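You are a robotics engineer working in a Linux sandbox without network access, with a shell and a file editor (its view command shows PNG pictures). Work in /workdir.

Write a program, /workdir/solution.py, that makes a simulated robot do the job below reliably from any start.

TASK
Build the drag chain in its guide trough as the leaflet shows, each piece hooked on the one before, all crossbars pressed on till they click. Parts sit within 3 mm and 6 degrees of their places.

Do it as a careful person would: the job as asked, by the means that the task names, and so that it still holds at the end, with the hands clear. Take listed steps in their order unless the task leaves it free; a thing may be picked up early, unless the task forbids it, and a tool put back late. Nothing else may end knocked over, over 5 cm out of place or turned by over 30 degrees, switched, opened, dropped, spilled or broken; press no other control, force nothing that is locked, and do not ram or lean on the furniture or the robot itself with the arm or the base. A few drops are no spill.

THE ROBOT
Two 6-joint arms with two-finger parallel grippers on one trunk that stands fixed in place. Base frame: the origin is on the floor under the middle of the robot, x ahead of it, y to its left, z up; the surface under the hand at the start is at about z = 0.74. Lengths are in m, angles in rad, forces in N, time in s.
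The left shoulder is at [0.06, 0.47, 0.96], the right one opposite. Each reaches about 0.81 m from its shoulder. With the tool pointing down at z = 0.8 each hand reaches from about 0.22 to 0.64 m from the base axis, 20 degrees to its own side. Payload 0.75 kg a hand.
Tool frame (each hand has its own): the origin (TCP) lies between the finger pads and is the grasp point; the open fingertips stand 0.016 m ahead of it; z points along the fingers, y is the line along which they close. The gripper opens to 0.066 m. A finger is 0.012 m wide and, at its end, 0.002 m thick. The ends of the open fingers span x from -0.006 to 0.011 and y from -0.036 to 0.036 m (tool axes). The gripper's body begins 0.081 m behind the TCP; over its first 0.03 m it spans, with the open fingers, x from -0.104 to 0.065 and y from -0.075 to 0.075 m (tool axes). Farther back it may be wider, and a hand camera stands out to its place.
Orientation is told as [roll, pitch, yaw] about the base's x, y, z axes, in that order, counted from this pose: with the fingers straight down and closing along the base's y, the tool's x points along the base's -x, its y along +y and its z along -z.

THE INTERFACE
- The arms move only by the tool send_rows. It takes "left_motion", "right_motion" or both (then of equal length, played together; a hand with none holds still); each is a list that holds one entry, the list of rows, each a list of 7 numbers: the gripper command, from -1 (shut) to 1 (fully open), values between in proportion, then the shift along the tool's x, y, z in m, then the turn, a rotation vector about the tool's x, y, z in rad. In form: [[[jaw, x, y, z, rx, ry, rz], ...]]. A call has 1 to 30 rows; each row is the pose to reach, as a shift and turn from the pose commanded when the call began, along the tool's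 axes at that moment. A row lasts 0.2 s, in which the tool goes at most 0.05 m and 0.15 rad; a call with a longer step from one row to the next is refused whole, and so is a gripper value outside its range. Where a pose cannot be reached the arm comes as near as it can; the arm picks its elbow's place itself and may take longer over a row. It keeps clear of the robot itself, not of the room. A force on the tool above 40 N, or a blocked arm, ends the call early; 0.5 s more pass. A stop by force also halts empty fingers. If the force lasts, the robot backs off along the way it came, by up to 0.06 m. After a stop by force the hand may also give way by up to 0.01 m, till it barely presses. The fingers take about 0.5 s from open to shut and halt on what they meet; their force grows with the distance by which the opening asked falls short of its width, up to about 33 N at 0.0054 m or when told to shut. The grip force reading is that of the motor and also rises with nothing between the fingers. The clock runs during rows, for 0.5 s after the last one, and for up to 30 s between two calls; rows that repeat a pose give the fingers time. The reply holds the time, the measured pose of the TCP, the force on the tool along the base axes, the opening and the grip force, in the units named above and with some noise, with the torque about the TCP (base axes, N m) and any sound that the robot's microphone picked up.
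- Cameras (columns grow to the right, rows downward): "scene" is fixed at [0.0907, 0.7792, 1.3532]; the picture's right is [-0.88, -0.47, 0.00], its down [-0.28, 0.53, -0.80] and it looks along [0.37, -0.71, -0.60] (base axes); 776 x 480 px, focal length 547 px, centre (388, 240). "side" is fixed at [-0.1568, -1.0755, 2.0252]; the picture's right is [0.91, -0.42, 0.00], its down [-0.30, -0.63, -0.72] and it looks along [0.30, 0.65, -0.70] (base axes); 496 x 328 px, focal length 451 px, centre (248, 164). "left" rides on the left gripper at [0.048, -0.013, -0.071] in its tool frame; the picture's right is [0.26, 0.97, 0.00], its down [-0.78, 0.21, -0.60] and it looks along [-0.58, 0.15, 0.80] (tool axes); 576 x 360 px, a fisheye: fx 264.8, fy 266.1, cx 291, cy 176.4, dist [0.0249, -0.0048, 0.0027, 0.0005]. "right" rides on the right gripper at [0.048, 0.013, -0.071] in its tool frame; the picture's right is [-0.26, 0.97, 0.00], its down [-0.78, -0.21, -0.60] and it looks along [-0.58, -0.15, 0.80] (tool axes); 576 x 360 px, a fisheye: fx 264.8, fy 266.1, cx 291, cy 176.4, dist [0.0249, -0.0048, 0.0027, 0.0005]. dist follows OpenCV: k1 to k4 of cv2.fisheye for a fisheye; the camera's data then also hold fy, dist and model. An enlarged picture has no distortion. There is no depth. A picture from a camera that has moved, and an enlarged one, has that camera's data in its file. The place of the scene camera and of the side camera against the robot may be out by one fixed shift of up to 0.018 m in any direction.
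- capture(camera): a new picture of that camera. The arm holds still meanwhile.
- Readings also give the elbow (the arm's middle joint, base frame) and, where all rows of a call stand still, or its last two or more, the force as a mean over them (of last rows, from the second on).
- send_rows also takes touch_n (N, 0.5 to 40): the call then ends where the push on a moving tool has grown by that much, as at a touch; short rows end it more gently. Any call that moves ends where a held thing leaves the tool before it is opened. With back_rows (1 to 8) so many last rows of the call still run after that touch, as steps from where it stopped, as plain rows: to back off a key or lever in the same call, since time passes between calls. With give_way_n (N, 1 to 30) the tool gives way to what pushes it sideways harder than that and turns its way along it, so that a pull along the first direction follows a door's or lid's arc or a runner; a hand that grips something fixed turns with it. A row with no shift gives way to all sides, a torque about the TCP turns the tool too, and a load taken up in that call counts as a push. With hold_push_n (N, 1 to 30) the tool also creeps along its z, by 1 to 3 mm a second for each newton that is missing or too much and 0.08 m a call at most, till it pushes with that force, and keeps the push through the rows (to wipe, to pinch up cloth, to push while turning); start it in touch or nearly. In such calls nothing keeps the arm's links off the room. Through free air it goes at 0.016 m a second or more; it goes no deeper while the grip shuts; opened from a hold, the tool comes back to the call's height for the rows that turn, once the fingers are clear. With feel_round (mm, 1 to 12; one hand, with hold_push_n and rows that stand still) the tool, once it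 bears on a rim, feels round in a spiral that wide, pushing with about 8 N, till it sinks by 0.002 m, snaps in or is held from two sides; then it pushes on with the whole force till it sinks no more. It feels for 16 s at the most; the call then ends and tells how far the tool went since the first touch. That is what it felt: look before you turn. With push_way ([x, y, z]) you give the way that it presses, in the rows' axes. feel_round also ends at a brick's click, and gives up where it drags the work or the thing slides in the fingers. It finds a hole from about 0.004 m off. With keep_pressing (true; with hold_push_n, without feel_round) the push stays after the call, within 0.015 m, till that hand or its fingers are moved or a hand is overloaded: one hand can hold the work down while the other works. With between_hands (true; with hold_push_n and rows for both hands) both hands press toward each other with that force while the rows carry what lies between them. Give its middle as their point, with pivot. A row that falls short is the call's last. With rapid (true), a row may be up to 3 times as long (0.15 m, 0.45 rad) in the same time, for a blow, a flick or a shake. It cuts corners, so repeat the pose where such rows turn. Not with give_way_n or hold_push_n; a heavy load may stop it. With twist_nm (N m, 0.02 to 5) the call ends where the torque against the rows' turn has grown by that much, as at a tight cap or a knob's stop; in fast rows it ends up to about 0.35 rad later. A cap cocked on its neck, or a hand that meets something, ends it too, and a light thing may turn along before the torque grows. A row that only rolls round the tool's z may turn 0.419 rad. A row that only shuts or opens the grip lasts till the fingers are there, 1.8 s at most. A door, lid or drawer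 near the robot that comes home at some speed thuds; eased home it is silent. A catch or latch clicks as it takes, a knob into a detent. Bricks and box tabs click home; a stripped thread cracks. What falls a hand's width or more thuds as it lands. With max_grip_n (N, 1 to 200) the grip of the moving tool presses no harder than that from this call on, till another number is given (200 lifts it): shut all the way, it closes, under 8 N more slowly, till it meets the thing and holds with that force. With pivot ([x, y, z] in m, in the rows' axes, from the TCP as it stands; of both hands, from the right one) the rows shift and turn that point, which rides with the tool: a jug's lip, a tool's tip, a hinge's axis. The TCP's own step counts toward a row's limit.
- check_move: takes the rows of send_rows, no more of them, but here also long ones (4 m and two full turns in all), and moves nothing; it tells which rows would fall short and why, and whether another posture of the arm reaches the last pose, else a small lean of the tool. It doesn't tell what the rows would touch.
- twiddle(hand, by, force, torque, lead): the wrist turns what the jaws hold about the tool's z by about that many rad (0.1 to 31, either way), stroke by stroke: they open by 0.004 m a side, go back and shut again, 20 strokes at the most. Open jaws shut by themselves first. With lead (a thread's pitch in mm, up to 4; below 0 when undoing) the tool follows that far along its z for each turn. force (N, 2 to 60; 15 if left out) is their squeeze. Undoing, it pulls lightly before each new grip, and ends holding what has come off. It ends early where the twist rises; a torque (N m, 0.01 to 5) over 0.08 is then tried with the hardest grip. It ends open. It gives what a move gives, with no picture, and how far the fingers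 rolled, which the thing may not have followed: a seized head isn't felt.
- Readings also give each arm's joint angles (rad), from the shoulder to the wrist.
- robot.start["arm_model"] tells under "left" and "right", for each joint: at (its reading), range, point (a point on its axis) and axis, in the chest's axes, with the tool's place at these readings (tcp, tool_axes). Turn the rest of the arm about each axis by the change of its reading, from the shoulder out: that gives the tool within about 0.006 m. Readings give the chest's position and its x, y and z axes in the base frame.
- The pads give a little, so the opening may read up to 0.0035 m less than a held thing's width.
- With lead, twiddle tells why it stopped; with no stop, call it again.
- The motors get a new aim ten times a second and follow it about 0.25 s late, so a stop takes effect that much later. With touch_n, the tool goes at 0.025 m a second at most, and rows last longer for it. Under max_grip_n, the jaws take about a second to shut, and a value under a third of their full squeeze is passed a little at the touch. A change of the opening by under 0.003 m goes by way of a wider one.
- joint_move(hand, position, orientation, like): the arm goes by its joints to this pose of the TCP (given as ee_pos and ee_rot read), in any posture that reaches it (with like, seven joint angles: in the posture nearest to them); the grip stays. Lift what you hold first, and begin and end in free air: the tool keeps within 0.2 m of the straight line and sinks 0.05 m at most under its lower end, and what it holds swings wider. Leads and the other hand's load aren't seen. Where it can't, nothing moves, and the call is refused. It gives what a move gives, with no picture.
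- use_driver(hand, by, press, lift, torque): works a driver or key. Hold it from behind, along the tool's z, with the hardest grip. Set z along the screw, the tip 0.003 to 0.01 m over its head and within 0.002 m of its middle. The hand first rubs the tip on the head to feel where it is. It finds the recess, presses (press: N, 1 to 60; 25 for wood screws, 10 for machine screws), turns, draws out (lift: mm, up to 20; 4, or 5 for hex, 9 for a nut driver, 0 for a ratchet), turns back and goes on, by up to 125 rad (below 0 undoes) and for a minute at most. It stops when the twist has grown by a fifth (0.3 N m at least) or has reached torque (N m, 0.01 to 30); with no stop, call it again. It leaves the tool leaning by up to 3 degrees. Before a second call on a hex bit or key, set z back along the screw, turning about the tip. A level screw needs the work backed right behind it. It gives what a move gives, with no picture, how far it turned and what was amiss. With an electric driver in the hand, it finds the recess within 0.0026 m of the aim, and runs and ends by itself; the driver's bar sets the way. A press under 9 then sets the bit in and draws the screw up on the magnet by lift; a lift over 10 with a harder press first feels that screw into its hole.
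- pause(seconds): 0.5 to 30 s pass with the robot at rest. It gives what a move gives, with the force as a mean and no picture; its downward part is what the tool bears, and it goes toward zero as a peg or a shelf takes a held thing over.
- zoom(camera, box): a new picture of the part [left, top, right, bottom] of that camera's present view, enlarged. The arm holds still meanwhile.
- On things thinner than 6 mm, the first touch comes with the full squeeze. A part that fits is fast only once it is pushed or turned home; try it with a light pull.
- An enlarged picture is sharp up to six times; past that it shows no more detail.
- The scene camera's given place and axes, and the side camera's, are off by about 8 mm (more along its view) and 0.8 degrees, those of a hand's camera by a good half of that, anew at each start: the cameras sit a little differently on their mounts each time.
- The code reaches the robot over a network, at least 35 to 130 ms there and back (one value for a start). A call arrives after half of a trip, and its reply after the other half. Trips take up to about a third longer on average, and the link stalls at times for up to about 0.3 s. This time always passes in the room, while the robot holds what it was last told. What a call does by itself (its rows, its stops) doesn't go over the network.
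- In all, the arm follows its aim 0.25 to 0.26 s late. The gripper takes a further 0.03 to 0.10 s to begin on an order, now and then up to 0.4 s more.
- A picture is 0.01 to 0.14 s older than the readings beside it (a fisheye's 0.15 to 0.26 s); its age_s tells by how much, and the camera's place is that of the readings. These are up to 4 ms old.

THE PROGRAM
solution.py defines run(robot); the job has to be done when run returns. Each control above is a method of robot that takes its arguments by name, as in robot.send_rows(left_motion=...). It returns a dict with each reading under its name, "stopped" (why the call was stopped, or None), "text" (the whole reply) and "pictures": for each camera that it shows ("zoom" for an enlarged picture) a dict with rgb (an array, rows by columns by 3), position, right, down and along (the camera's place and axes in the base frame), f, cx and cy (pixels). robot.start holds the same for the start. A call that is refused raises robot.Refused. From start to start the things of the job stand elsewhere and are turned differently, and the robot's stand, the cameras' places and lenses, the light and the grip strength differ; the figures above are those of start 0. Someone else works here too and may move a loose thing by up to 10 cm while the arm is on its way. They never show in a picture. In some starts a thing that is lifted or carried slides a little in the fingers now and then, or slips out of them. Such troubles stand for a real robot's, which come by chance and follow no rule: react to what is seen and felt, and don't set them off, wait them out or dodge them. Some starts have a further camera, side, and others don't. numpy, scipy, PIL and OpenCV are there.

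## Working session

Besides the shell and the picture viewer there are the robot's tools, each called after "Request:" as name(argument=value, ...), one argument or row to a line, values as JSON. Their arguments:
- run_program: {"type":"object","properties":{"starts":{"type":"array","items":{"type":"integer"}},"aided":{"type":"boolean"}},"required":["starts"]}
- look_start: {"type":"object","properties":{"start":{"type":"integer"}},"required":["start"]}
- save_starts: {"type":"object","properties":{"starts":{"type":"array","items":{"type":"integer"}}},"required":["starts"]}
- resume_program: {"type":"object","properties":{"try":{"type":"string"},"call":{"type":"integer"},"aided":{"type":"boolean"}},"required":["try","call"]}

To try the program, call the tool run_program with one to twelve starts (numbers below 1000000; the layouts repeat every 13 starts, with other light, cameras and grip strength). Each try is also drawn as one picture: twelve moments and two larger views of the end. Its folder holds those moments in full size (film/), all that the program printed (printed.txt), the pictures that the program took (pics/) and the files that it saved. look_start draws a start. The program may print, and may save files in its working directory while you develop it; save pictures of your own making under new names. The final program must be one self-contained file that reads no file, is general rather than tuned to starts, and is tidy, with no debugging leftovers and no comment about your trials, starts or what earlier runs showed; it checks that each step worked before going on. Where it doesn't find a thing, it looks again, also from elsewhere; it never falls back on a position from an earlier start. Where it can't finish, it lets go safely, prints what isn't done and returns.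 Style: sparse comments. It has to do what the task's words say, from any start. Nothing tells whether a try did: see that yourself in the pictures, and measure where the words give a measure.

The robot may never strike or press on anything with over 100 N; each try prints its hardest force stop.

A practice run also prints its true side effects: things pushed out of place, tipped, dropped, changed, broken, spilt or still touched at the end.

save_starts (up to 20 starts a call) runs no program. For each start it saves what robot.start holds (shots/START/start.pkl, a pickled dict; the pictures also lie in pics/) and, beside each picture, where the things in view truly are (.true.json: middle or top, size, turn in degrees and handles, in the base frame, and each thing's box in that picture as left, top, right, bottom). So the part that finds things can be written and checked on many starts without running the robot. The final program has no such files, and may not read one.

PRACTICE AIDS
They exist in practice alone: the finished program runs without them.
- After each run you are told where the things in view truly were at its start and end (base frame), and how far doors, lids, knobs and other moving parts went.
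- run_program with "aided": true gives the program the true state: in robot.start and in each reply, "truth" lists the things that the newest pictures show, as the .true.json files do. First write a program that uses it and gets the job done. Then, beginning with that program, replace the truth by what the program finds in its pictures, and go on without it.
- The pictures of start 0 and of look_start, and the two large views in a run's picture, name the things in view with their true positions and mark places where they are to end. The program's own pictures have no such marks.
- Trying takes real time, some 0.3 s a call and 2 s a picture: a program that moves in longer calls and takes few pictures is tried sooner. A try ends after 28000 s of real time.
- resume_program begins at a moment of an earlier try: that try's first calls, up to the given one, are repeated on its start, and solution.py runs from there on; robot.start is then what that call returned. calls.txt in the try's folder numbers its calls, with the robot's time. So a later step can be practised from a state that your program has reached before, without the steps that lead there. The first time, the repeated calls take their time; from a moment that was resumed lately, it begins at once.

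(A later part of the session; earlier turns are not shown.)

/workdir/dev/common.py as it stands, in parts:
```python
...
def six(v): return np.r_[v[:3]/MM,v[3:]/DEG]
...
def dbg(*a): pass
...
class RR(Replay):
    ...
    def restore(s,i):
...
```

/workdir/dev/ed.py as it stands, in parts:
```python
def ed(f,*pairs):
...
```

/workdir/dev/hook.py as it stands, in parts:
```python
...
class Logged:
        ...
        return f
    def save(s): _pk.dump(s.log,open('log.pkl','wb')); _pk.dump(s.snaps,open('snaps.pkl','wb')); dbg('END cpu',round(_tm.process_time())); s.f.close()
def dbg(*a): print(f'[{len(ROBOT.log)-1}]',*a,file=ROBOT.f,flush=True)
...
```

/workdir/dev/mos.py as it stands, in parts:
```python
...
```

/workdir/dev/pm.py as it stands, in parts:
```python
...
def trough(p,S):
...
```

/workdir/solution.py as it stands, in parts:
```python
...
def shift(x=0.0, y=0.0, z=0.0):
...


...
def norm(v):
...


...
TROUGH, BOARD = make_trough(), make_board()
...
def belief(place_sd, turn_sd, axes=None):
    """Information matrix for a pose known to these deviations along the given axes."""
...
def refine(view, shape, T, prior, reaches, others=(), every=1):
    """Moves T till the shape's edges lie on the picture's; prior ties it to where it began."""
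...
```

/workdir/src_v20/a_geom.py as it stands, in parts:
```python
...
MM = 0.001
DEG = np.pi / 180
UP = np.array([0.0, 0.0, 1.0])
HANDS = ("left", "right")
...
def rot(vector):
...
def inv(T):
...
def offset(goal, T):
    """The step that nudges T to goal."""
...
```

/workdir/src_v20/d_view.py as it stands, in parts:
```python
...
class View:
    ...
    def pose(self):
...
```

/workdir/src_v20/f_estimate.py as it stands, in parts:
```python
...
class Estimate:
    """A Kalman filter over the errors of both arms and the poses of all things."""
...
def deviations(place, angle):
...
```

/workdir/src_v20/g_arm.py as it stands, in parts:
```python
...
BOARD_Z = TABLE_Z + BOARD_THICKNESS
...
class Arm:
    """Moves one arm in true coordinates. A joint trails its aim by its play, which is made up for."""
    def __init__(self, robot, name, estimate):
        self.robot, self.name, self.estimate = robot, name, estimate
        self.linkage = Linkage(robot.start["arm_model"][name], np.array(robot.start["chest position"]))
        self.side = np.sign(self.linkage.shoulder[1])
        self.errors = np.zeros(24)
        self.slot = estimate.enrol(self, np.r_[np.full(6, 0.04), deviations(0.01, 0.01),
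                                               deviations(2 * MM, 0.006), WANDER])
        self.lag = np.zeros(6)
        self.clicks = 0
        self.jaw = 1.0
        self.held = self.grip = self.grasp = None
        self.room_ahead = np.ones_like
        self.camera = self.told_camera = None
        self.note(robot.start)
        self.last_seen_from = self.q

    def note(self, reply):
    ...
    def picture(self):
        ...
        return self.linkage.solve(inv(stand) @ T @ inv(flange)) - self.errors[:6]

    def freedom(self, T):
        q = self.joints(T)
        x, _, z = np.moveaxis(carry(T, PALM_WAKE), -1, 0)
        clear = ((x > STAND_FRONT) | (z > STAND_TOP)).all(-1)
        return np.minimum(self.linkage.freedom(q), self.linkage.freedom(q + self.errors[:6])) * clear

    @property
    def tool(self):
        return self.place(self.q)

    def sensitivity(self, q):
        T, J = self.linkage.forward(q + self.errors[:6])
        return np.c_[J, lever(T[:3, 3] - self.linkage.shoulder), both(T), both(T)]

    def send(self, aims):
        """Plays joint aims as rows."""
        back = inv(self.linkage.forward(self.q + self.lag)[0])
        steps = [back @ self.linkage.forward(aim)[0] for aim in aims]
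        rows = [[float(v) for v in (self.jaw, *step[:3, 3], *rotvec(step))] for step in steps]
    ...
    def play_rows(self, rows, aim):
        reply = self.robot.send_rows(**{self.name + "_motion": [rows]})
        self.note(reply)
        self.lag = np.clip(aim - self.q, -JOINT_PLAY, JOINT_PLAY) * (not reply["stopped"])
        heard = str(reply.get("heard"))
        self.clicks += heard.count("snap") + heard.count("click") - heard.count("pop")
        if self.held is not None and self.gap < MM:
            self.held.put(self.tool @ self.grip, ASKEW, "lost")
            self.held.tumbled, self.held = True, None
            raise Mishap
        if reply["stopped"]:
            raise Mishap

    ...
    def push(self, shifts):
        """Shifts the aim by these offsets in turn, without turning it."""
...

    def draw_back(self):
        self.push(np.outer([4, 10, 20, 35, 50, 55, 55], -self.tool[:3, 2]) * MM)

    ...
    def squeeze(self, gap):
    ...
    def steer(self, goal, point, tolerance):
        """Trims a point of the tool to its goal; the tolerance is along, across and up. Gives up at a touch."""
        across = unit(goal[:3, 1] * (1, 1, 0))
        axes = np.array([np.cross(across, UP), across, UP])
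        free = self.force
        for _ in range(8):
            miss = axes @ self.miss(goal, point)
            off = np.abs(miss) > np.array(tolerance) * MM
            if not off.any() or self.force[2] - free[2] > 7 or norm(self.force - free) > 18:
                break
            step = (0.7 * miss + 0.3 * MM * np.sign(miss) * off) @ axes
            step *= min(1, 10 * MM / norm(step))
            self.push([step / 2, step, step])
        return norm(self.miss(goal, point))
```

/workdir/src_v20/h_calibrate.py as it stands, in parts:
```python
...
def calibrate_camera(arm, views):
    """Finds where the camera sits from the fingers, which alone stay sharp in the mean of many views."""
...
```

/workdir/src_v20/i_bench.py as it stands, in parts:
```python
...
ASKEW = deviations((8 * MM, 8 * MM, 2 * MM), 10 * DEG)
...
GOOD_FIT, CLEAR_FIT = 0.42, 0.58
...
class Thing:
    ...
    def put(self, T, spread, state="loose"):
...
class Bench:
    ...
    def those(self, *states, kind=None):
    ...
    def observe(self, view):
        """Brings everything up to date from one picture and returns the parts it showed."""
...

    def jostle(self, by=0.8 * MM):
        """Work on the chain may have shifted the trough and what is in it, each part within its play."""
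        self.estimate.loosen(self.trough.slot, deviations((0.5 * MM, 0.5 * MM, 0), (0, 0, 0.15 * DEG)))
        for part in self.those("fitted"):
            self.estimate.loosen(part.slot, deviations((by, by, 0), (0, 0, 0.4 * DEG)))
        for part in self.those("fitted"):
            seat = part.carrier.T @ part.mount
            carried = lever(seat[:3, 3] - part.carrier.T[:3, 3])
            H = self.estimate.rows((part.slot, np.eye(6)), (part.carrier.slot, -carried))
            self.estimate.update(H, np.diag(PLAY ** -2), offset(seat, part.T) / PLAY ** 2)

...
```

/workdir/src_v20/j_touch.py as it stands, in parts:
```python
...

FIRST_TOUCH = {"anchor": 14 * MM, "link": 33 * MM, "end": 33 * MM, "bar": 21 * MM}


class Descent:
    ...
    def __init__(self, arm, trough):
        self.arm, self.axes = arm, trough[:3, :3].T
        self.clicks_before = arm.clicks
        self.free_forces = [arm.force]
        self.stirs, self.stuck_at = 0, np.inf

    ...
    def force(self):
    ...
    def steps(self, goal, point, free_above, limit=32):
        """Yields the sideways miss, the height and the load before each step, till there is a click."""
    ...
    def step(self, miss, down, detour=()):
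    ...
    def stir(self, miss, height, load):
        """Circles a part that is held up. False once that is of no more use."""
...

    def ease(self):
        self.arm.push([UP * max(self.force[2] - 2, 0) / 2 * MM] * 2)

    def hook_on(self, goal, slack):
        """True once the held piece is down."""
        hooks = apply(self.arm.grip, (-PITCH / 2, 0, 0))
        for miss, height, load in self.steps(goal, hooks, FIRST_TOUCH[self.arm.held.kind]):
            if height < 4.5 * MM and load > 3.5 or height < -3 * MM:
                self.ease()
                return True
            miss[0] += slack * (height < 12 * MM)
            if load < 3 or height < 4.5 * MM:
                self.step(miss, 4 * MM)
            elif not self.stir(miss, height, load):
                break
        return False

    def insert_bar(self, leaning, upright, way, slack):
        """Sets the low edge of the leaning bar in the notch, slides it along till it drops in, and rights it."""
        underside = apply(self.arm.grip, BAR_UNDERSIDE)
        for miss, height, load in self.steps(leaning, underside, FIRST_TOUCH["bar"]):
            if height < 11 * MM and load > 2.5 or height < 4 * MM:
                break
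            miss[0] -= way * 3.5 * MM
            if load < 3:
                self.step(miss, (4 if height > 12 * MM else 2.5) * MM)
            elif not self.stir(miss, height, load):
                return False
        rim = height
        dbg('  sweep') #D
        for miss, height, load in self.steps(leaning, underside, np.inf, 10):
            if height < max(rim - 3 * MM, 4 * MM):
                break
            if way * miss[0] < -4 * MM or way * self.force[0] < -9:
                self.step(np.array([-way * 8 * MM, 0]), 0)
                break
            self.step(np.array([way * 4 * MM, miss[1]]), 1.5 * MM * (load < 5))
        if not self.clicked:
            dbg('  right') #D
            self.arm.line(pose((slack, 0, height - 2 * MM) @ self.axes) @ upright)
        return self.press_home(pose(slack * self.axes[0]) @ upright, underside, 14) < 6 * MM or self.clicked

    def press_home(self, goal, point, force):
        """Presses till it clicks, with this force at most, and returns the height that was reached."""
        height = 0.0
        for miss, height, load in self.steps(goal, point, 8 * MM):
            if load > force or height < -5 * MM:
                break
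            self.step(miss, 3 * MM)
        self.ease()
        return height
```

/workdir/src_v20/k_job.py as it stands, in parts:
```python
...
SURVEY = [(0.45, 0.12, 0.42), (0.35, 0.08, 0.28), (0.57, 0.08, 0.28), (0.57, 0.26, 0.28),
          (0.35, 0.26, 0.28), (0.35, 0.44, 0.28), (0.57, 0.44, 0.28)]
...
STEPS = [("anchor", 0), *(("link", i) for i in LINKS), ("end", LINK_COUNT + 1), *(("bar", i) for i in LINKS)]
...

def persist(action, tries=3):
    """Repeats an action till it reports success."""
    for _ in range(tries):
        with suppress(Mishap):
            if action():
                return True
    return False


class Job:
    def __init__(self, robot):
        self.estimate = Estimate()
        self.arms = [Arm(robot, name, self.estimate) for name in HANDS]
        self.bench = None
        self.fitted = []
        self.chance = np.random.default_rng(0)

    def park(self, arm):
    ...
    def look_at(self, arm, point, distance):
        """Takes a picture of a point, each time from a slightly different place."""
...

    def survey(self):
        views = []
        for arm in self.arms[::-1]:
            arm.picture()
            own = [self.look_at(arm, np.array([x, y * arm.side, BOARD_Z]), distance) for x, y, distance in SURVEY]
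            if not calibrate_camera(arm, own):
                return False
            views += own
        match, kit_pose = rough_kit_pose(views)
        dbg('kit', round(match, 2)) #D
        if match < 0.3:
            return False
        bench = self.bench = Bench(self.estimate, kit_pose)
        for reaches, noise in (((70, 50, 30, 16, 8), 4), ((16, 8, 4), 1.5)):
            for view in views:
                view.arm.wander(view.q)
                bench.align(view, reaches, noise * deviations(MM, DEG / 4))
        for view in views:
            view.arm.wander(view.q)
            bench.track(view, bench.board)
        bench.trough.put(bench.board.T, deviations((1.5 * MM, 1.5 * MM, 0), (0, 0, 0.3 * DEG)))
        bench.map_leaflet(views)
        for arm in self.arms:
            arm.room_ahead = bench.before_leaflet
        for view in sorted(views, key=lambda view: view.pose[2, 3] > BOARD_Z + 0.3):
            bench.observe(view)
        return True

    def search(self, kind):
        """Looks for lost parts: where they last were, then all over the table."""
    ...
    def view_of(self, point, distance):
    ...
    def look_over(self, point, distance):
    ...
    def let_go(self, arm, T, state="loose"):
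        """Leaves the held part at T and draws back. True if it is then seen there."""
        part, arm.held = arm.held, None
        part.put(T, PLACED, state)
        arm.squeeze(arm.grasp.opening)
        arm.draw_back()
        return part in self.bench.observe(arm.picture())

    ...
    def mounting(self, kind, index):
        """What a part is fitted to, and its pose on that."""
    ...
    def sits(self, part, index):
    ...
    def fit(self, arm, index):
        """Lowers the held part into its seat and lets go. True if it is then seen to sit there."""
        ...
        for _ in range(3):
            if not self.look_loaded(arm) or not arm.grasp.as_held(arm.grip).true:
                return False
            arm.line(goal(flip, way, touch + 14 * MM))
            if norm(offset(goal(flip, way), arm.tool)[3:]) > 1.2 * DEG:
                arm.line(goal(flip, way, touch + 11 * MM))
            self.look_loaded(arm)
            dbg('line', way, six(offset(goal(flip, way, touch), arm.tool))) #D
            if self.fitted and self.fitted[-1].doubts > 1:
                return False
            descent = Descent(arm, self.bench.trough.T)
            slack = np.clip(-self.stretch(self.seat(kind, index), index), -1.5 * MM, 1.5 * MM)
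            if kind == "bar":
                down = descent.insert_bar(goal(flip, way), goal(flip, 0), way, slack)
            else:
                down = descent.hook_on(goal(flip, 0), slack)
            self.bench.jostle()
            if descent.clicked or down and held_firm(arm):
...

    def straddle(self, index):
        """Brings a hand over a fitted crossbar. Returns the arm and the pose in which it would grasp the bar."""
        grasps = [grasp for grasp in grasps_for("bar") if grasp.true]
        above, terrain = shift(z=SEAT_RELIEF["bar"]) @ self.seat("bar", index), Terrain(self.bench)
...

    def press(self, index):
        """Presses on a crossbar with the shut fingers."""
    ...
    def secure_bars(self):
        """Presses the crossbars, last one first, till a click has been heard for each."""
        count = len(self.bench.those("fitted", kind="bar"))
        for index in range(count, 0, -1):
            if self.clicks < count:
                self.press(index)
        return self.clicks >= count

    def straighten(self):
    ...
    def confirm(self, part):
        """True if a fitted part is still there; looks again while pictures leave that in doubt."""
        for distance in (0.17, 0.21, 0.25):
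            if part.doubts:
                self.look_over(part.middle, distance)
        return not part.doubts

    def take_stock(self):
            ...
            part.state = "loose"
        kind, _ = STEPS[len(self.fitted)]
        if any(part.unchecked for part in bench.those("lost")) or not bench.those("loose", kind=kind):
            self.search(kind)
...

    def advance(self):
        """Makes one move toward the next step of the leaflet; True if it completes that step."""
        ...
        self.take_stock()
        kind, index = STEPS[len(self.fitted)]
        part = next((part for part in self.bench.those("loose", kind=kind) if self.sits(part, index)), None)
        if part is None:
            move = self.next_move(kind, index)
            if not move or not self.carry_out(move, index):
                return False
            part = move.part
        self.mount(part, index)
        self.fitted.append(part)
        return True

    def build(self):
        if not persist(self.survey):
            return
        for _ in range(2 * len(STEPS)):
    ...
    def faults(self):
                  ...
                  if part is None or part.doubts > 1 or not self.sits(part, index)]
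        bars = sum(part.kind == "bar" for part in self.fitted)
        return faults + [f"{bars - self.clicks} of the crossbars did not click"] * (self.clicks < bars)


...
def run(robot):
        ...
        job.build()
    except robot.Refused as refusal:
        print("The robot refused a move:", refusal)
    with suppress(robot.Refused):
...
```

View /workdir/pics/m0.png

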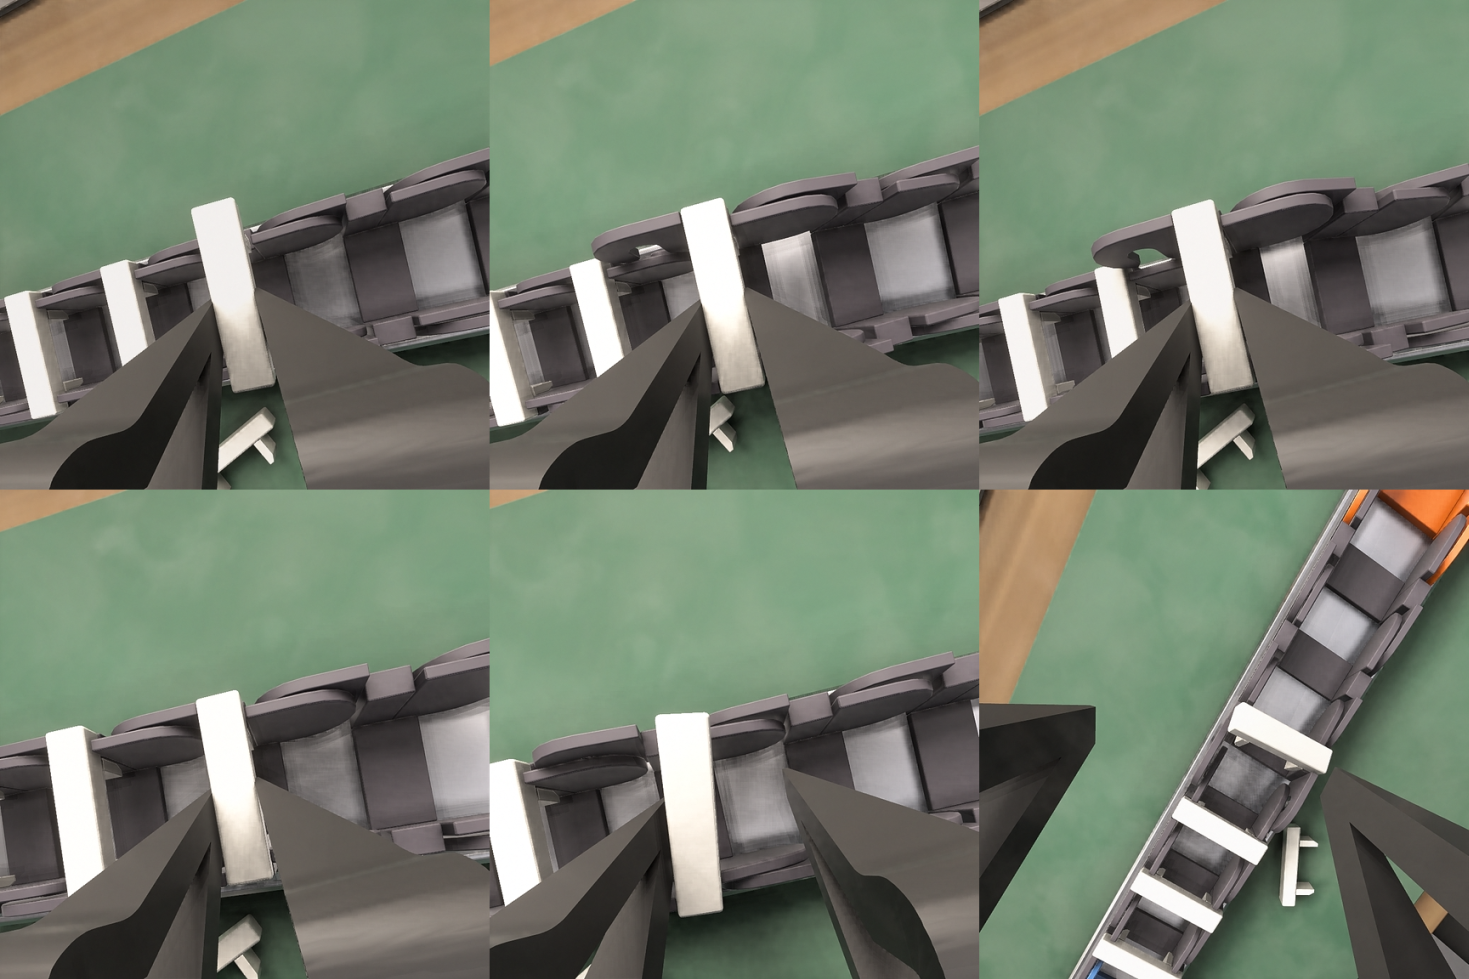

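```bash
cd /workdir; python3 - <<'E'
exec(open('/workdir/dev/common.py').read())
R=RR('23_178')
for i in list(range(493,499))+list(range(521,532))+list(range(554,561)):
    n,k,r=R.L[i]; print(i,n,r.get('time_s'),r.get('heard'),r.get('right_ee_pos'),r.get('right_wrist_force'),r.get('right_finger_gap'))
print([(i,l[2].get('heard')) for i,l in enumerate(R.L) if l[2].get('heard')][:12])
print(R.L[559][2]['text'][-400:])
print({(l[0],str(l[2].get('heard'))) for s in (169,170,171,172,174,175,176,177,179,181) for l in RR(f'23_{s}').L})
E
grep -c pop runs/0[12]*/notes.txt | grep -v ':0'
```

```text
493 zoom None None None None None
494 send_rows 774.4 None [0.4675, 0.0082, 0.8454] [0.2, 0.8, 0.9] 0.012
495 zoom None None None None None
496 send_rows 776.7 None [0.4649, 0.0113, 0.8273] [-2.4, -3.6, 0.0] 0.012
497 zoom None None None None None
498 send_rows 778.5 None [0.4665, 0.013, 0.8233] [-2.1, -4.1, 0.9] 0.012
521 send_rows 817.5 None [0.4662, 0.0158, 0.8073] [1.1, 4.2, 23.5] 0.0121
522 send_rows 818.9 None [0.4661, 0.0156, 0.8071] [2.6, 6.0, 23.9] 0.0121
523 send_rows 820.2 None [0.4663, 0.0154, 0.8068] [0.8, 3.7, 27.1] 0.0121
524 send_rows 821.3 None [0.466, 0.0149, 0.807] [4.6, 6.4, 22.3] 0.0121
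525 send_rows 823.1 snap [0.4617, 0.0067, 0.8024] [10.5, 12.9, 1.7] 0.0121
526 send_rows 825.0 None [0.4586, 0.0008, 0.8238] [4.0, 4.5, -1.8] 0.0121
527 zoom None None None None None
528 send_rows 827.1 None [0.4626, 0.0097, 0.8279] [-1.7, -1.2, -1.8] 0.012
529 send_rows 828.5 None [0.4633, 0.0116, 0.829] [-8.3, -10.2, 2.7] 0.012
530 zoom None None None None None
531 send_rows 830.4 None [0.4647, 0.0186, 0.8285] [-6.8, -7.8, 3.9] 0.012
554 send_rows 869.1 None [0.4619, 0.0186, 0.7993] [-7.3, 7.8, 20.1] 0.0121
555 send_rows 870.5 None [0.4619, 0.0183, 0.7992] [-5.5, 11.5, 20.6] 0.0121
556 send_rows 871.6 None [0.4618, 0.0164, 0.7992] [-4.6, 10.5, 15.4] 0.0121
557 zoom None None None None None
558 send_rows 873.5 None [0.4734, -0.0004, 0.7921] [-4.3, 4.7, 15.0] 0.0356
559 send_rows 875.6 pop [0.4584, -0.0257, 0.8043] [2.8, 6.4, -0.8] 0.0356
560 zoom None None None None None
[(397, 'snap'), (430, 'snap'), (446, 'thud'), (475, 'snap'), (525, 'snap'), (559, 'pop'), (1286, 'thud'), (2076, 'thud')]
_force: [2.8, 6.4, -0.8]
right_ft_torque: [0.1, -0.03, 0.03]
right_finger_gap: 0.0356
right_grasp_force: 1.8
right_joint angles: [1.031, 0.902, 0.0, 1.145, -0.763, 0.965, -1.696]
right_elbow: [0.2019, -0.2384, 1.0973]
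right joints allow a turn about the tool's z of: [4.712, -1.222]
chest position: [-0.0, 0.0, 0.9599]
chest axes: [[1.0, 0.0, 0.0], [0.0, 1.0, -0.0001], [0.0, 0.0001, 1.0]]
heard: pop
{('start', 'None'), ('send_rows', 'thud'), ('zoom', 'None'), ('send_rows', 'None'), ('send_rows', 'snap'), ('send_rows', 'pop')}
runs/014_start100/notes.txt:1
runs/014_start101/notes.txt:1
runs/016_start100/notes.txt:1
runs/018_start139/notes.txt:1
runs/018_start150/notes.txt:1
runs/021_start150/notes.txt:1
runs/022_start131/notes.txt:1
runs/022_start150/notes.txt:1
runs/023_start178/notes.txt:1
runs/023_start181/notes.txt:2
```

```bash
cd /workdir; cat > dev/t_cmd.py <<'E'
exec(open('/workdir/dev/common.py').read())
R=RR(sys.argv[1]); h=sys.argv[2]; a,b=map(int,sys.argv[3:5]); arm=Arm(R,h,Estimate()); C=None
for i in range(a,b):
    n,k,r=R.L[i]
    if h+'_motion' not in k: continue
    arm.note(r); row=k[h+'_motion'][0][-1]
    C=arm.read if C is None else C@pose(row[1:4],rot(row[4:7]))
    print(i,np.round((C[:3,3]-arm.read[:3,3])/MM,1),np.round(arm.read[:3,3]/MM,1),arm.force,r.get('heard') or '', 'REBASE' if 'commanded pose' in r['text'] else '')
E
python3 dev/t_cmd.py 23_178 right 496 531; grep -n -B14 -A3 pop runs/023_start181/notes.txt | grep -v load | cut -c1-100 | sed 's/  */ /g' | tail -42
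```

```text
496 [0. 0. 0.] [464.9  11.3 827.3] [-2.42 -3.76  0.51]  
498 [-1.5  1.8  0. ] [466.5  13.  823.3] [-2.1 -4.1  0.9]  
499 [-1.5  2.2  0.3] [465.6  15.2 819. ] [-1.6 -4.7  0.4]  
500 [-1.9  2.7  0.4] [465.6  16.  814.9] [-2.3 -4.  -0.1]  
501 [-2.   3.   0.6] [465.3  16.6 810.7] [-2.7 -3.6  1.8]  
502 [-2.8  2.7 -1.5] [465.8  17.5 808.8] [-1.9 -3.3  0.6]  
503 [-3.7  2.  -4.4] [466.1  18.2 809.2] [-1.4 -2.6  4. ]  
504 [-4.9 -0.3 -6.2] [466.4  20.1 809. ] [0.12 0.23 4.36]  
505 [-5.5 -1.9 -8.1] [465.9  20.1 808.9] [-0.32 -0.6   5.72]  
506 [-5.7 -2.4 -9.2] [465.1  19.  808. ] [0.4  0.71 6.41]  
507 [-6.  -4.6 -8.9] [465.   18.8 807.7] [2.4 4.  8.1]  
508 [-5.1 -5.9 -8.9] [463.6  17.7 807.7] [3.9 6.3 7.2]  
509 [-5.2 -0.2 -8.9] [463.8  16.8 807.7] [ 0.3 -2.4  5. ]  
510 [ -5.   -3.3 -11.8] [464.7  17.3 809.4] [ 0.05 -0.79  6.41]  
511 [ -5.   -4.8 -14.6] [465.   16.9 809.3] [2.2 2.  7.5]  
512 [ -5.7  -6.9 -16.7] [465.7  17.3 808.4] [ 1.5  2.5 11.7]  
513 [ -6.1  -8.5 -19.5] [465.6  17.1 808.2] [ 1.8  4.1 12.1]  
514 [ -6.6 -10.  -22.4] [465.6  16.8 808.1] [ 2.6  4.1 13.7]  
515 [ -6.9 -11.  -25.3] [465.4  16.1 808. ] [ 3.2  4.8 14.7]  
516 [ -7.3 -11.8 -28.1] [465.3  15.7 807.9] [ 1.4  4.1 16.2]  
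517 [ -7.9 -12.7 -31. ] [465.5  15.6 807.8] [ 1.3  2.1 17.2]  
518 [ -8.5 -13.6 -33.9] [465.5  15.6 807.7] [ 1.5  4.3 18.8]  
519 [ -9.5 -14.6 -36.6] [465.8  15.7 807.5] [ 0.1  1.8 21.6]  
520 [-10.8 -15.8 -39.6] [466.2  15.9 807.5] [ 0.6  2.8 22.9]  
521 [-12.1 -16.8 -42.3] [466.2  15.8 807.3] [ 1.1  4.2 23.5]  
522 [-13.2 -17.7 -45. ] [466.1  15.6 807.1] [ 2.6  6.  23.9]  
523 [-14.8 -18.5 -47.6] [466.3  15.4 806.8] [ 0.8  3.7 27.1]  
524 [-14.2 -17.6 -41.3] [466.   14.9 807. ] [ 4.6  6.4 22.3]  
525 [-8.4 -7.9 -6.8] [461.7   6.7 802.4] [10.5 12.9  1.7] snap 
526 [-0.3  3.8 15.9] [458.6   0.8 823.8] [ 3.48  5.04 -2.  ]  
528 [ 1.9  7.5 20.6] [462.6   9.7 827.9] [-1.2  -0.33 -1.28]  
529 [1.7 6.9 3.6] [463.3  11.6 829. ] [-7.6  -9.84  2.36]  
324-[479] sink 0 [1.4 -1.2 20.1] [-4.3 -3.2 2.0] 0
325-[480] sink 0 [1.8 0.8 13.8] [-4.3 -4.3 -0.6] 0
326-[481] sink 0 [2.1 1.0 9.9] [-2.9 -3.4 -1.0] 0
327-[482] sink 0 [3.0 0.9 8.5] [-4.1 -3.5 1.0] 0
328-[483] sink 0 [4.2 1.6 8.8] [-2.2 -1.1 0.9] 0
329-[484] sink 0 [5.3 2.5 8.5] [-0.1 0.8 3.6] 0
330-[484] sweep
331-[484] sink 0 [5.3 2.5 8.5] [-0.1 0.8 3.6] 0
332-[485] sink 0 [5.2 2.5 8.2] [2.8 2.0 8.3] 0
333-[486] sink 0 [3.7 1.4 8.2] [4.3 3.1 6.8] 0
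334-[487] sink 0 [2.2 0.4 7.7] [5.9 6.3 6.0] 0
335-[488] sink 0 [-0.4 -0.1 5.2] [9.3 8.2 2.0] 0
336-[488] right
337-[489] sink 0 [-0.6 0.5 2.4] [4.0 4.4 2.0] 1
338:[492] HEARD pop
339-[493] FITTED bar 2 [0.1 -0.2 3.3 -0.8 -0.0 -0.1] [99.6 -1.1 18.3] 1
340-[493] PRESS 2 1
341-[497] sink 0 [0.5 -0.2 20.6] [0.0 0.0 0.0] 0
--
359-[526] sink 0 [-1.1 -0.1 14.7] [3.2 -2.3 -0.0] 0
360-[527] sink 0 [-0.9 -0.1 11.2] [3.4 -3.0 0.4] 0
361-[528] sink 0 [-3.4 0.9 9.0] [4.0 -2.9 -0.0] 0
362-[529] sink 0 [-4.1 1.4 8.8] [4.4 -3.9 2.9] 0
363-[529] sweep
364-[529] sink 0 [-4.1 1.4 8.8] [4.4 -3.9 2.9] 0
365-[530] sink 0 [-5.0 2.1 8.8] [2.1 -1.2 6.0] 0
366-[531] sink 0 [-5.1 2.0 8.8] [-2.0 1.2 8.6] 0
367-[532] sink 0 [-4.0 1.2 8.8] [-3.0 4.0 5.3] 0
368-[533] sink 0 [-2.4 0.0 8.5] [-4.1 4.0 6.5] 0
369-[534] sink 0 [-0.0 -1.2 8.1] [-5.6 3.8 5.0] 0
370-[535] sink 0 [3.3 -1.3 5.3] [-4.0 3.8 2.1] 0
371-[535] right
372-[536] sink 0 [2.3 -0.4 2.8] [1.9 -1.4 11.9] 1
373:[539] HEARD pop
374-[540] FITTED bar 3 [0.2 -1.2 3.8 -1.3 -1.2 -0.2] [150.4 -1.9 18.8] 2
375-[540] PRESS 3 2
376-[544] sink 0 [0.1 1.7 18.8] [0.0 0.0 0.0] 0
```

```bash
cd /workdir; python3 - <<'E'
exec(open('/workdir/dev/ed.py').read())
ed('g_arm.py',
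'''        self.lag = np.zeros(6)
        self.clicks = 0
''','''        self.lag, self.strain = np.zeros((2, 6))
        self.clicks = 0
''',
'''        heard = str(reply.get("heard"))
''','''        self.strain = (self.strain + aim - self.q - self.lag) * (not reply["stopped"])
        heard = str(reply.get("heard"))
''',
'''    def draw_back(self):
''','''    def relax(self):
        """Takes back the lead that the aim has built up against whatever holds the tool, lest the tool jump."""
        self.send(np.linspace(self.q + self.lag, self.q - self.strain, 4)[[1, 2, 3, 3]])
        self.lag, self.strain = np.zeros((2, 6))

    def draw_back(self):
''',
'''        free = self.force
        for _ in range(8):
''','''        free, self.strain = self.force, np.zeros(6)
        for _ in range(8):
''',
'''            self.push([step / 2, step, step])
        return norm''','''            self.push([step / 2, step, step])
        if off.any():
            self.relax()
        return norm''')
ed('j_touch.py',
'''"bar": 21 * MM}
''','''"bar": 21 * MM}
NOTCH_RIM = 13 * MM
''',
'''        self.free_forces = [arm.force]
''','''        self.free_forces, arm.strain = [arm.force], np.zeros(6)
''',
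'''    def ease(self):
        self.arm.push([UP * max(self.force[2] - 2, 0) / 2 * MM] * 2)

''','',
('''        for miss, height, load in self.steps(goal, hooks''','''    def insert_bar'''),
'''        down = False
        for miss, height, load in self.steps(goal, hooks, FIRST_TOUCH[self.arm.held.kind]):
            down = height < 4.5 * MM and load > 3.5 or height < -3 * MM
            if down:
                break
            miss[0] += slack * (height < 12 * MM)
            if load < 3 or height < 4.5 * MM:
                self.step(miss, 4 * MM)
            elif not self.stir(miss, height, load):
                break
        self.arm.relax()
        dbg('  relaxed', -self.axes @ self.arm.miss(goal, hooks) / MM, self.force) #D
        return down

''',
'''if height < 11 * MM and load > 2.5''','''if height < NOTCH_RIM and load > 2.5''',
'''            elif not self.stir(miss, height, load):
                return False
        rim = height
''','''            elif not self.stir(miss, height, load):
                self.arm.relax()
                return False
        rim = height
''',
'''way * self.force[0] < -9:''','''way * self.force[0] < (-9 if way * miss[0] < MM else -14):''',
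'''self.steps(goal, point, 8 * MM):''','''self.steps(goal, point, NOTCH_RIM - 2 * MM):''',
'''        self.ease()
        return height
''','''        self.arm.relax()
        dbg('  relaxed', -self.axes @ self.arm.miss(goal, point) / MM, self.force) #D
        return height
''')
ed('i_bench.py',
'''    def jostle(self, by=0.8 * MM):''','''    def jostle(self, by=0.8 * MM, slide=0.5 * MM):''',
'''deviations((0.5 * MM, 0.5 * MM, 0), (0, 0, 0.15 * DEG)))''','''deviations((slide, slide, 0), (0, 0, slide / 0.2)))''')
ed('k_job.py',
'''def persist(action''','''class Ruined(Exception):
    """The chain has come apart beyond repair."""


def persist(action''',
('''    def survey(self):''','''        match, kit_pose'''),'''    def scan(self, arm):
        """Pictures of an arm's half of the table; none if they don't show where its camera sits."""
        arm.picture()
        views = [self.look_at(arm, np.array([x, y * arm.side, BOARD_Z]), distance) for x, y, distance in SURVEY]
        return views if calibrate_camera(arm, views) else []

    def survey(self):
        views = [view for arm in self.arms[::-1] for view in self.scan(arm)]
        if len(views) < len(HANDS) * len(SURVEY):
            return False
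''',
'''        for view in sorted(views, key=lambda view: view.pose[2, 3] > BOARD_Z + 0.3):
            bench.observe(view)
''','''        views.sort(key=lambda view: view.pose[2, 3] > BOARD_Z + 0.3)
        while views:
            bench.observe(views.pop(0))
''',
'''            if self.fitted and self.fitted[-1].doubts > 1:
''','''            if self.mounting(kind, index)[0].doubts > 1:
''',
'''        for distance in (0.17, 0.21, 0.25):
            if part.doubts:
                self.look_over(part.middle, distance)
''','''        for distance, slide in ((0.17, 0), (0.21, 0), (0.25, 6 * MM), (0.19, 2 * MM)):
            if part.doubts:
                self.bench.jostle(slide, slide)
                self.look_over(part.middle, distance)
''',
('''        kind, _ = STEPS[len(self.fitted)]
''','''    def advance(self)'''),'''        kind, index = STEPS[len(self.fitted)]
        if kind == "bar" and not self.confirm(self.fitted[index]):
            raise Ruined
        if any(part.unchecked for part in bench.those("lost")) or not bench.those("loose", kind=kind):
            self.search(kind)
        while self.fitted and not (self.clicks >= self.bar_count > 0 or self.confirm(self.fitted[-1])):
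            self.setbacks += 1
            if self.setbacks > 4:
                raise Ruined
            part = self.fitted.pop()
            part.put(part.T, ASKEW, "lost")
            self.search(part.kind)

''',
'''        self.fitted = []
''','''        self.fitted = []
        self.setbacks = 0
''',
'''    def straddle(self, index):''','''    @property
    def bar_count(self):
        return sum(part.kind == "bar" for part in self.fitted)

    def straddle(self, index):''',
'''        count = len(self.bench.those("fitted", kind="bar"))
        for index in range(count, 0, -1):
            if self.clicks < count:
                self.press(index)
        return self.clicks >= count
''','''        for index in range(self.bar_count, 0, -1):
            if self.clicks < self.bar_count:
                self.press(index)
        return self.clicks >= self.bar_count
''',
'''        bars = sum(part.kind == "bar" for part in self.fitted)
        return faults + [f"{bars - self.clicks} of the crossbars did not click"] * (self.clicks < bars)
''','''        silent = self.bar_count - self.clicks
        return faults + [f"{silent} of the crossbars did not click"] * (silent > 0)
''',
'''    except robot.Refused as refusal:
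''','''    except Ruined:
        print("The chain has come apart.")
    except robot.Refused as refusal:
''',
'''        arm.squeeze(arm.grasp.opening)
        arm.draw_back()
''','''        before = arm.tool #D
        arm.squeeze(arm.grasp.opening)
        opened = arm.tool #D
        arm.draw_back()
        dbg('  release', part.kind, state, (inv(before) @ opened)[:3, 3] / MM, (inv(before) @ arm.tool)[:3, 3] / MM) #D
''')
E
cat > dev/t_reacq.py <<'E'
exec(open('/workdir/dev/common.py').read())
for a,cs in (('23_178',(564,566,568,570)),('23_181',(658,660,662,664)),('23_169',(598,600,602))):
  R=RR(a)
  for c in cs:
    j,v=R.restore(c); B=j.bench; T=B.trough.T; B.discover=lambda v:[]; B.jostle(6*MM,6*MM); seen=B.observe(v)
    print(a,c,round(v.pose[2,3]-.78,2),six(offset(B.trough.T,T)),[p.kind[0] for p in seen],sum(p.doubts for p in B.parts))
E
python3 dev/t_reacq.py; for s in 169 170 171 172 174 175 176 177 179 181; do grep DOUBT runs/023_start$s/notes.txt | cut -c1-50; done
```

```text
23_178 564 0.16 [-0.26  0.79  0.   -0.    0.   -0.05] ['b'] 6
23_178 566 0.19 [-1.24 -3.37  0.    0.   -0.    0.05] ['l', 'b'] 5
23_178 568 0.16 [-0.28  0.78  0.   -0.    0.   -0.01] ['b'] 6
23_178 570 0.22 [-0.74  0.17  0.   -0.   -0.    0.04] ['l', 'b'] 7
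23_181 658 0.17 [ 1.07  2.61  0.    0.   -0.    0.08] ['b', 'b', 'l', 'l', 'a', 'b', 'l'] 0
23_181 660 0.18 [-0.15 -0.41  0.    0.   -0.    0.11] ['b', 'b', 'l', 'b', 'l', 'l', 'b', 'l', 'b', 'l', 'b', 'l'] 0
23_181 662 0.19 [ 0.96 -0.7   0.    0.   -0.    0.15] ['b', 'b', 'l', 'b', 'l', 'l', 'b', 'l', 'e', 'l'] 0
23_181 664 0.17 [ 0.76 -1.56  0.   -0.    0.   -0.02] ['b', 'e', 'l', 'b', 'l', 'l'] 0
23_169 598 0.18 [ 0.28 -1.07  0.    0.    0.   -0.04] ['b', 'b', 'l', 'b', 'l', 'b', 'l', 'l', 'a'] 0
23_169 600 0.18 [ 0.28 -1.07  0.    0.    0.   -0.04] ['b', 'b', 'l', 'b', 'l', 'b', 'l', 'l', 'a'] 0
23_169 602 0.19 [-0.39 -1.55  0.   -0.   -0.    0.05] ['b', 'b', 'b', 'l', 'l', 'l', 'b', 'e', 'l', 'b', 'l'] 0
[729] DOUBT bar [485.4 58.4 783.0] 1
```

```bash
cd /workdir; python3 - <<'E'
exec(open('/workdir/dev/ed.py').read())
ed('i_bench.py',
'''    def jostle(self, by=0.8 * MM, slide=0.5 * MM):''','''    def refind_trough(self, view):
        """Looks for the trough to either side of where it was, and takes the chain along."""
        before, chain = self.trough.T, self.those("fitted")
        expected = inv(view.pose) @ before
        prior = belief(np.array([1, 5, 0.1]) * MM, np.array([0.02, 0.02, 2]) * DEG, expected)
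        starts = [expected @ shift(y=aside * MM) for aside in range(-20, 21, 4)]
        fits = [refine(view, TROUGH, start, prior, (12, 6, 3),
                       [(part.shape, start @ inv(before) @ part.T, 0.0) for part in chain]) for start in starts]
        score, T = max(((fit.score * (fit.count > 100), fit.T) for fit in fits), key=first)
        if score > CLEAR_FIT and norm(offset(T, expected)[:3]) > 2 * MM:
            dbg('TROUGH MOVED', score, six(offset(view.pose @ T, before))) #D
            for thing in [self.trough, *chain]:
                thing.T = view.pose @ T @ inv(before) @ thing.T
            self.jostle(1.5 * MM)

    def jostle(self, by=0.8 * MM):''',
'''deviations((slide, slide, 0), (0, 0, slide / 0.2)))''','''deviations((0.5 * MM, 0.5 * MM, 0), (0, 0, 0.15 * DEG)))''')
ed('k_job.py',
'''        for distance, slide in ((0.17, 0), (0.21, 0), (0.25, 6 * MM), (0.19, 2 * MM)):
            if part.doubts:
                self.bench.jostle(slide, slide)
                self.look_over(part.middle, distance)
''','''        for distance in (0.17, 0.21, 0.25, 0.19):
            if part.doubts:
                view = self.view_of(part.middle, distance)
                if part.doubts > 1:
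                    self.bench.refind_trough(view)
                self.bench.observe(view)
''')
E
sed -i 's/B.jostle(6\*MM,6\*MM)/B.refind_trough(v)/' dev/t_reacq.py; python3 dev/t_reacq.py; python3 - <<'E'
import re
s=open('/workdir/dev/hook.py').read()
if 'ru_maxrss' not in s:
    s=s.replace("dbg('END cpu',round(_tm.process_time()))","dbg('END cpu',round(_tm.process_time()),'MB',__import__('resource').getrusage(0).ru_maxrss//1024)")
    open('/workdir/dev/hook.py','w').write(s)
E
python3 dev/build.py hook; python3 -m pyflakes solution.py 2>/dev/null | head
```

```text
23_178 564 0.16 [-11.69  -0.    -0.     0.     0.    -0.85] ['l', 'l', 'b', 'e'] 5
23_178 566 0.19 [-11.77   0.21  -0.     0.    -0.    -0.85] ['l', 'l', 'l', 'l', 'b'] 3
23_178 568 0.16 [ 0.  0.  0.  0.  0. -0.] ['b'] 6
23_178 570 0.22 [-0.  0.  0. -0. -0.  0.] ['b'] 7
23_181 658 0.17 [ 0.77  3.36  0.01  0.   -0.   -0.09] ['b', 'b', 'l', 'l', 'a', 'b', 'l'] 0
23_181 660 0.18 [-0.03  0.03  0.    0.   -0.    0.  ] ['b', 'b', 'l', 'b', 'l', 'l', 'b', 'l', 'b', 'l', 'b', 'l'] 0
23_181 662 0.19 [ 0.02 -0.03  0.    0.   -0.    0.05] ['b', 'b', 'l', 'b', 'l', 'l', 'b', 'l', 'e', 'l'] 0
23_181 664 0.17 [ 0.1  -0.48  0.    0.   -0.    0.01] ['b', 'e', 'l', 'b', 'l', 'l'] 0
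23_169 598 0.18 [ 0.09 -0.26  0.   -0.   -0.    0.  ] ['b', 'b', 'l', 'b', 'l', 'b', 'l', 'l', 'a'] 0
23_169 600 0.18 [ 0.09 -0.26  0.   -0.   -0.    0.  ] ['b', 'b', 'l', 'b', 'l', 'b', 'l', 'l', 'a'] 0
23_169 602 0.19 [-0.17 -0.28  0.   -0.   -0.    0.02] ['b', 'b', 'b', 'l', 'l', 'l', 'b', 'l', 'e', 'b', 'l'] 0
```

Request:
run_program(
  starts=[178,180,181,173],
)

```text
start 178: the program ran to its end; ended at 925 s after 649 calls; force stops 0; side effects: none; picture: runs/024_start178/film.png
truly, at the start (base frame, m): blue anchor bracket middle [0.583, 0.098, 0.767], turned 122.0 degrees; orange end bracket middle [0.591, -0.141, 0.767], turned -57.0 degrees; loose chain link middle [0.376, 0.451, 0.763], turned -43.0 degrees; loose chain link middle [0.477, 0.388, 0.767], turned -91.0 degrees; loose chain link middle [0.577, 0.281, 0.767], turned -114.0 degrees; loose chain link middle [0.329, -0.213, 0.767], turned -82.0 degrees; loose chain link middle [0.665, -0.308, 0.757], turned -90.0 degrees; loose chain link middle [0.467, -0.33, 0.767], turned 56.0 degrees; white crossbar middle [0.305, 0.172, 0.755], turned 27.0 degrees; white crossbar middle [0.304, 0.289, 0.75], turned 11.0 degrees; white crossbar middle [0.368, -0.128, 0.76], turned -150.0 degrees; white crossbar middle [0.375, 0.11, 0.76], turned 98.0 degrees; white crossbar middle [0.298, -0.051, 0.747], turned -163.0 degrees; white crossbar middle [0.296, 0.044, 0.75], turned 166.0 degrees; guide trough middle [0.482, 0.035, 0.76], turned -90.0 degrees; chain kit board middle [0.47, 0.035, 0.745], turned -90.0 degrees
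truly, at the end (base frame, m): blue anchor bracket middle [0.482, 0.208, 0.773], turned -90.0 degrees; orange end bracket middle [0.481, -0.143, 0.773], turned -90.0 degrees; loose chain link middle [0.481, 0.056, 0.773], turned -90.0 degrees; loose chain link middle [0.481, 0.156, 0.773], turned -90.0 degrees; loose chain link middle [0.481, 0.106, 0.773], turned -90.0 degrees; loose chain link middle [0.481, -0.043, 0.773], turned -90.0 degrees; loose chain link middle [0.481, -0.093, 0.773], turned -90.0 degrees; loose chain link middle [0.481, 0.006, 0.773], turned -90.0 degrees; white crossbar middle [0.481, 0.056, 0.782], turned -90.0 degrees; white crossbar middle [0.481, 0.006, 0.782], turned -90.0 degrees; white crossbar middle [0.481, -0.043, 0.782], turned -90.0 degrees; white crossbar middle [0.481, 0.156, 0.782], turned 90.0 degrees; white crossbar middle [0.481, -0.093, 0.782], turned 89.0 degrees; white crossbar middle [0.481, 0.106, 0.782], turned -90.0 degrees; green wiping cloth middle [0.458, 0.618, 0.759], its own corners [[0.432, 0.687, 0.741], [0.37, 0.607, 0.759], [0.408, 0.58, 0.759], [0.52, 0.701, 0.741]], 28% lying open; short black tube middle [0.589, -0.58, 0.802], turned -90.0 degrees
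The chain is built and every crossbar has clicked.

start 180: the program ran to its end; ended at 981 s after 672 calls; force stops 0; side effects: none; picture: runs/024_start180/film.png
truly, at the start (base frame, m): blue anchor bracket middle [0.566, -0.048, 0.767], turned 90.0 degrees; orange end bracket middle [0.57, -0.167, 0.767], turned 81.0 degrees; loose chain link middle [0.344, 0.264, 0.767], turned 24.0 degrees; loose chain link middle [0.615, 0.165, 0.767], turned 37.0 degrees; loose chain link middle [0.539, 0.296, 0.763], turned 174.0 degrees; loose chain link middle [0.337, -0.419, 0.767], turned 30.0 degrees; loose chain link middle [0.494, -0.396, 0.767], turned 9.0 degrees; loose chain link middle [0.615, -0.44, 0.767], turned 43.0 degrees; white crossbar middle [0.327, -0.032, 0.76], turned -123.0 degrees; white crossbar middle [0.308, 0.054, 0.755], turned 56.0 degrees; white crossbar middle [0.327, -0.285, 0.76], turned -67.0 degrees; white crossbar middle [0.636, -0.318, 0.755], turned 35.0 degrees; white crossbar middle [0.4, -0.274, 0.76], turned 82.0 degrees; white crossbar middle [0.55, -0.323, 0.76], turned 29.0 degrees; guide trough middle [0.482, -0.115, 0.76], turned -90.0 degrees; chain kit board middle [0.47, -0.115, 0.745], turned -90.0 degrees
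truly, at the end (base frame, m): blue anchor bracket middle [0.482, 0.058, 0.773], turned -90.0 degrees; orange end bracket middle [0.481, -0.293, 0.773], turned -90.0 degrees; loose chain link middle [0.482, 0.006, 0.773], turned -90.0 degrees; loose chain link middle [0.481, -0.242, 0.773], turned -90.0 degrees; loose chain link middle [0.482, -0.193, 0.773], turned -90.0 degrees; loose chain link middle [0.482, -0.043, 0.773], turned -90.0 degrees; loose chain link middle [0.481, -0.093, 0.773], turned -90.0 degrees; loose chain link middle [0.482, -0.143, 0.773], turned -90.0 degrees; white crossbar middle [0.481, -0.093, 0.782], turned 90.0 degrees; white crossbar middle [0.482, 0.006, 0.782], turned -90.0 degrees; white crossbar middle [0.482, -0.043, 0.782], turned 90.0 degrees; white crossbar middle [0.481, -0.242, 0.782], turned -90.0 degrees; white crossbar middle [0.482, -0.143, 0.782], turned -91.0 degrees; white crossbar middle [0.482, -0.193, 0.782], turned -91.0 degrees; green wiping cloth middle [0.458, 0.468, 0.759], its own corners [[0.433, 0.537, 0.741], [0.37, 0.457, 0.759], [0.408, 0.43, 0.759], [0.521, 0.55, 0.741]], 28% lying open; short black tube middle [0.589, -0.73, 0.802], turned -90.0 degrees
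The chain is built and every crossbar has clicked.

start 181: the program ran to its end; ended at 866 s after 590 calls; force stops 0; side effects: none; picture: runs/024_start181/film.png
truly, at the start (base frame, m): blue anchor bracket middle [0.58, -0.151, 0.767], turned 7.0 degrees; orange end bracket middle [0.606, -0.237, 0.767], turned -170.0 degrees; loose chain link middle [0.586, 0.099, 0.767], turned 87.0 degrees; loose chain link middle [0.483, 0.304, 0.767], turned 86.0 degrees; loose chain link middle [0.66, 0.254, 0.76], turned -58.0 degrees; loose chain link middle [0.435, -0.417, 0.767], turned -128.0 degrees; loose chain link middle [0.368, -0.271, 0.767], turned 134.0 degrees; loose chain link middle [0.639, -0.448, 0.764], turned 165.0 degrees; white crossbar middle [0.35, 0.301, 0.76], turned -179.0 degrees; white crossbar middle [0.391, 0.163, 0.76], turned -173.0 degrees; white crossbar middle [0.293, 0.114, 0.75], turned -174.0 degrees; white crossbar middle [0.384, -0.003, 0.76], turned 101.0 degrees; white crossbar middle [0.329, -0.136, 0.76], turned -132.0 degrees; white crossbar middle [0.314, -0.187, 0.755], turned -102.0 degrees; guide trough middle [0.482, -0.065, 0.76], turned -90.0 degrees; chain kit board middle [0.47, -0.065, 0.745], turned -90.0 degrees
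truly, at the end (base frame, m): blue anchor bracket middle [0.483, 0.109, 0.773], turned -90.0 degrees; orange end bracket middle [0.485, -0.24, 0.773], turned -90.0 degrees; loose chain link middle [0.485, -0.19, 0.773], turned -90.0 degrees; loose chain link middle [0.483, 0.058, 0.773], turned -90.0 degrees; loose chain link middle [0.485, -0.141, 0.773], turned -90.0 degrees; loose chain link middle [0.484, -0.091, 0.773], turned -90.0 degrees; loose chain link middle [0.484, -0.041, 0.773], turned -90.0 degrees; loose chain link middle [0.483, 0.009, 0.773], turned -90.0 degrees; white crossbar middle [0.483, 0.058, 0.782], turned 91.0 degrees; white crossbar middle [0.483, 0.009, 0.782], turned 90.0 degrees; white crossbar middle [0.485, -0.19, 0.782], turned 90.0 degrees; white crossbar middle [0.484, -0.091, 0.782], turned 91.0 degrees; white crossbar middle [0.485, -0.141, 0.782], turned -90.0 degrees; white crossbar middle [0.484, -0.041, 0.782], turned 91.0 degrees; green wiping cloth middle [0.458, 0.518, 0.759], its own corners [[0.433, 0.587, 0.741], [0.37, 0.507, 0.759], [0.408, 0.48, 0.759], [0.521, 0.6, 0.741]], 28% lying open; short black tube middle [0.589, -0.68, 0.802], turned -90.0 degrees
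The chain is built and every crossbar has clicked.

start 173: the program ran to its end; ended at 1007 s after 649 calls; force stops 0; side effects: none; picture: runs/024_start173/film.png
truly, at the start (base frame, m): blue anchor bracket middle [0.607, 0.21, 0.767], turned -100.0 degrees; orange end bracket middle [0.587, -0.149, 0.767], turned -150.0 degrees; loose chain link middle [0.372, 0.438, 0.764], turned 130.0 degrees; loose chain link middle [0.674, 0.348, 0.757], turned 4.0 degrees; loose chain link middle [0.492, 0.455, 0.762], turned -108.0 degrees; loose chain link middle [0.382, -0.174, 0.767], turned -52.0 degrees; loose chain link middle [0.475, -0.28, 0.767], turned 86.0 degrees; loose chain link middle [0.662, -0.293, 0.76], turned -46.0 degrees; white crossbar middle [0.392, 0.273, 0.76], turned -56.0 degrees; white crossbar middle [0.299, 0.136, 0.75], turned 171.0 degrees; white crossbar middle [0.352, 0.167, 0.76], turned -132.0 degrees; white crossbar middle [0.578, -0.006, 0.76], turned 40.0 degrees; white crossbar middle [0.349, -0.027, 0.76], turned -36.0 degrees; white crossbar middle [0.318, 0.027, 0.755], turned 79.0 degrees; guide trough middle [0.482, 0.035, 0.76], turned -90.0 degrees; chain kit board middle [0.47, 0.035, 0.745], turned -90.0 degrees
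truly, at the end (base frame, m): blue anchor bracket middle [0.481, 0.208, 0.773], turned -90.0 degrees; orange end bracket middle [0.481, -0.143, 0.773], turned -90.0 degrees; loose chain link middle [0.481, 0.107, 0.773], turned -90.0 degrees; loose chain link middle [0.481, 0.058, 0.773], turned -90.0 degrees; loose chain link middle [0.481, 0.157, 0.773], turned -90.0 degrees; loose chain link middle [0.481, -0.042, 0.773], turned -90.0 degrees; loose chain link middle [0.481, 0.008, 0.773], turned -91.0 degrees; loose chain link middle [0.481, -0.093, 0.773], turned -90.0 degrees; white crossbar middle [0.481, 0.107, 0.782], turned 90.0 degrees; white crossbar middle [0.481, 0.008, 0.782], turned 89.0 degrees; white crossbar middle [0.481, 0.157, 0.782], turned 90.0 degrees; white crossbar middle [0.481, -0.093, 0.782], turned -90.0 degrees; white crossbar middle [0.481, -0.042, 0.782], turned -90.0 degrees; white crossbar middle [0.481, 0.058, 0.782], turned -91.0 degrees; green wiping cloth middle [0.458, 0.618, 0.759], its own corners [[0.432, 0.687, 0.741], [0.37, 0.607, 0.759], [0.408, 0.58, 0.759], [0.52, 0.701, 0.741]], 28% lying open; short black tube middle [0.589, -0.58, 0.802], turned -90.0 degrees
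The chain is built and every crossbar has clicked.
```

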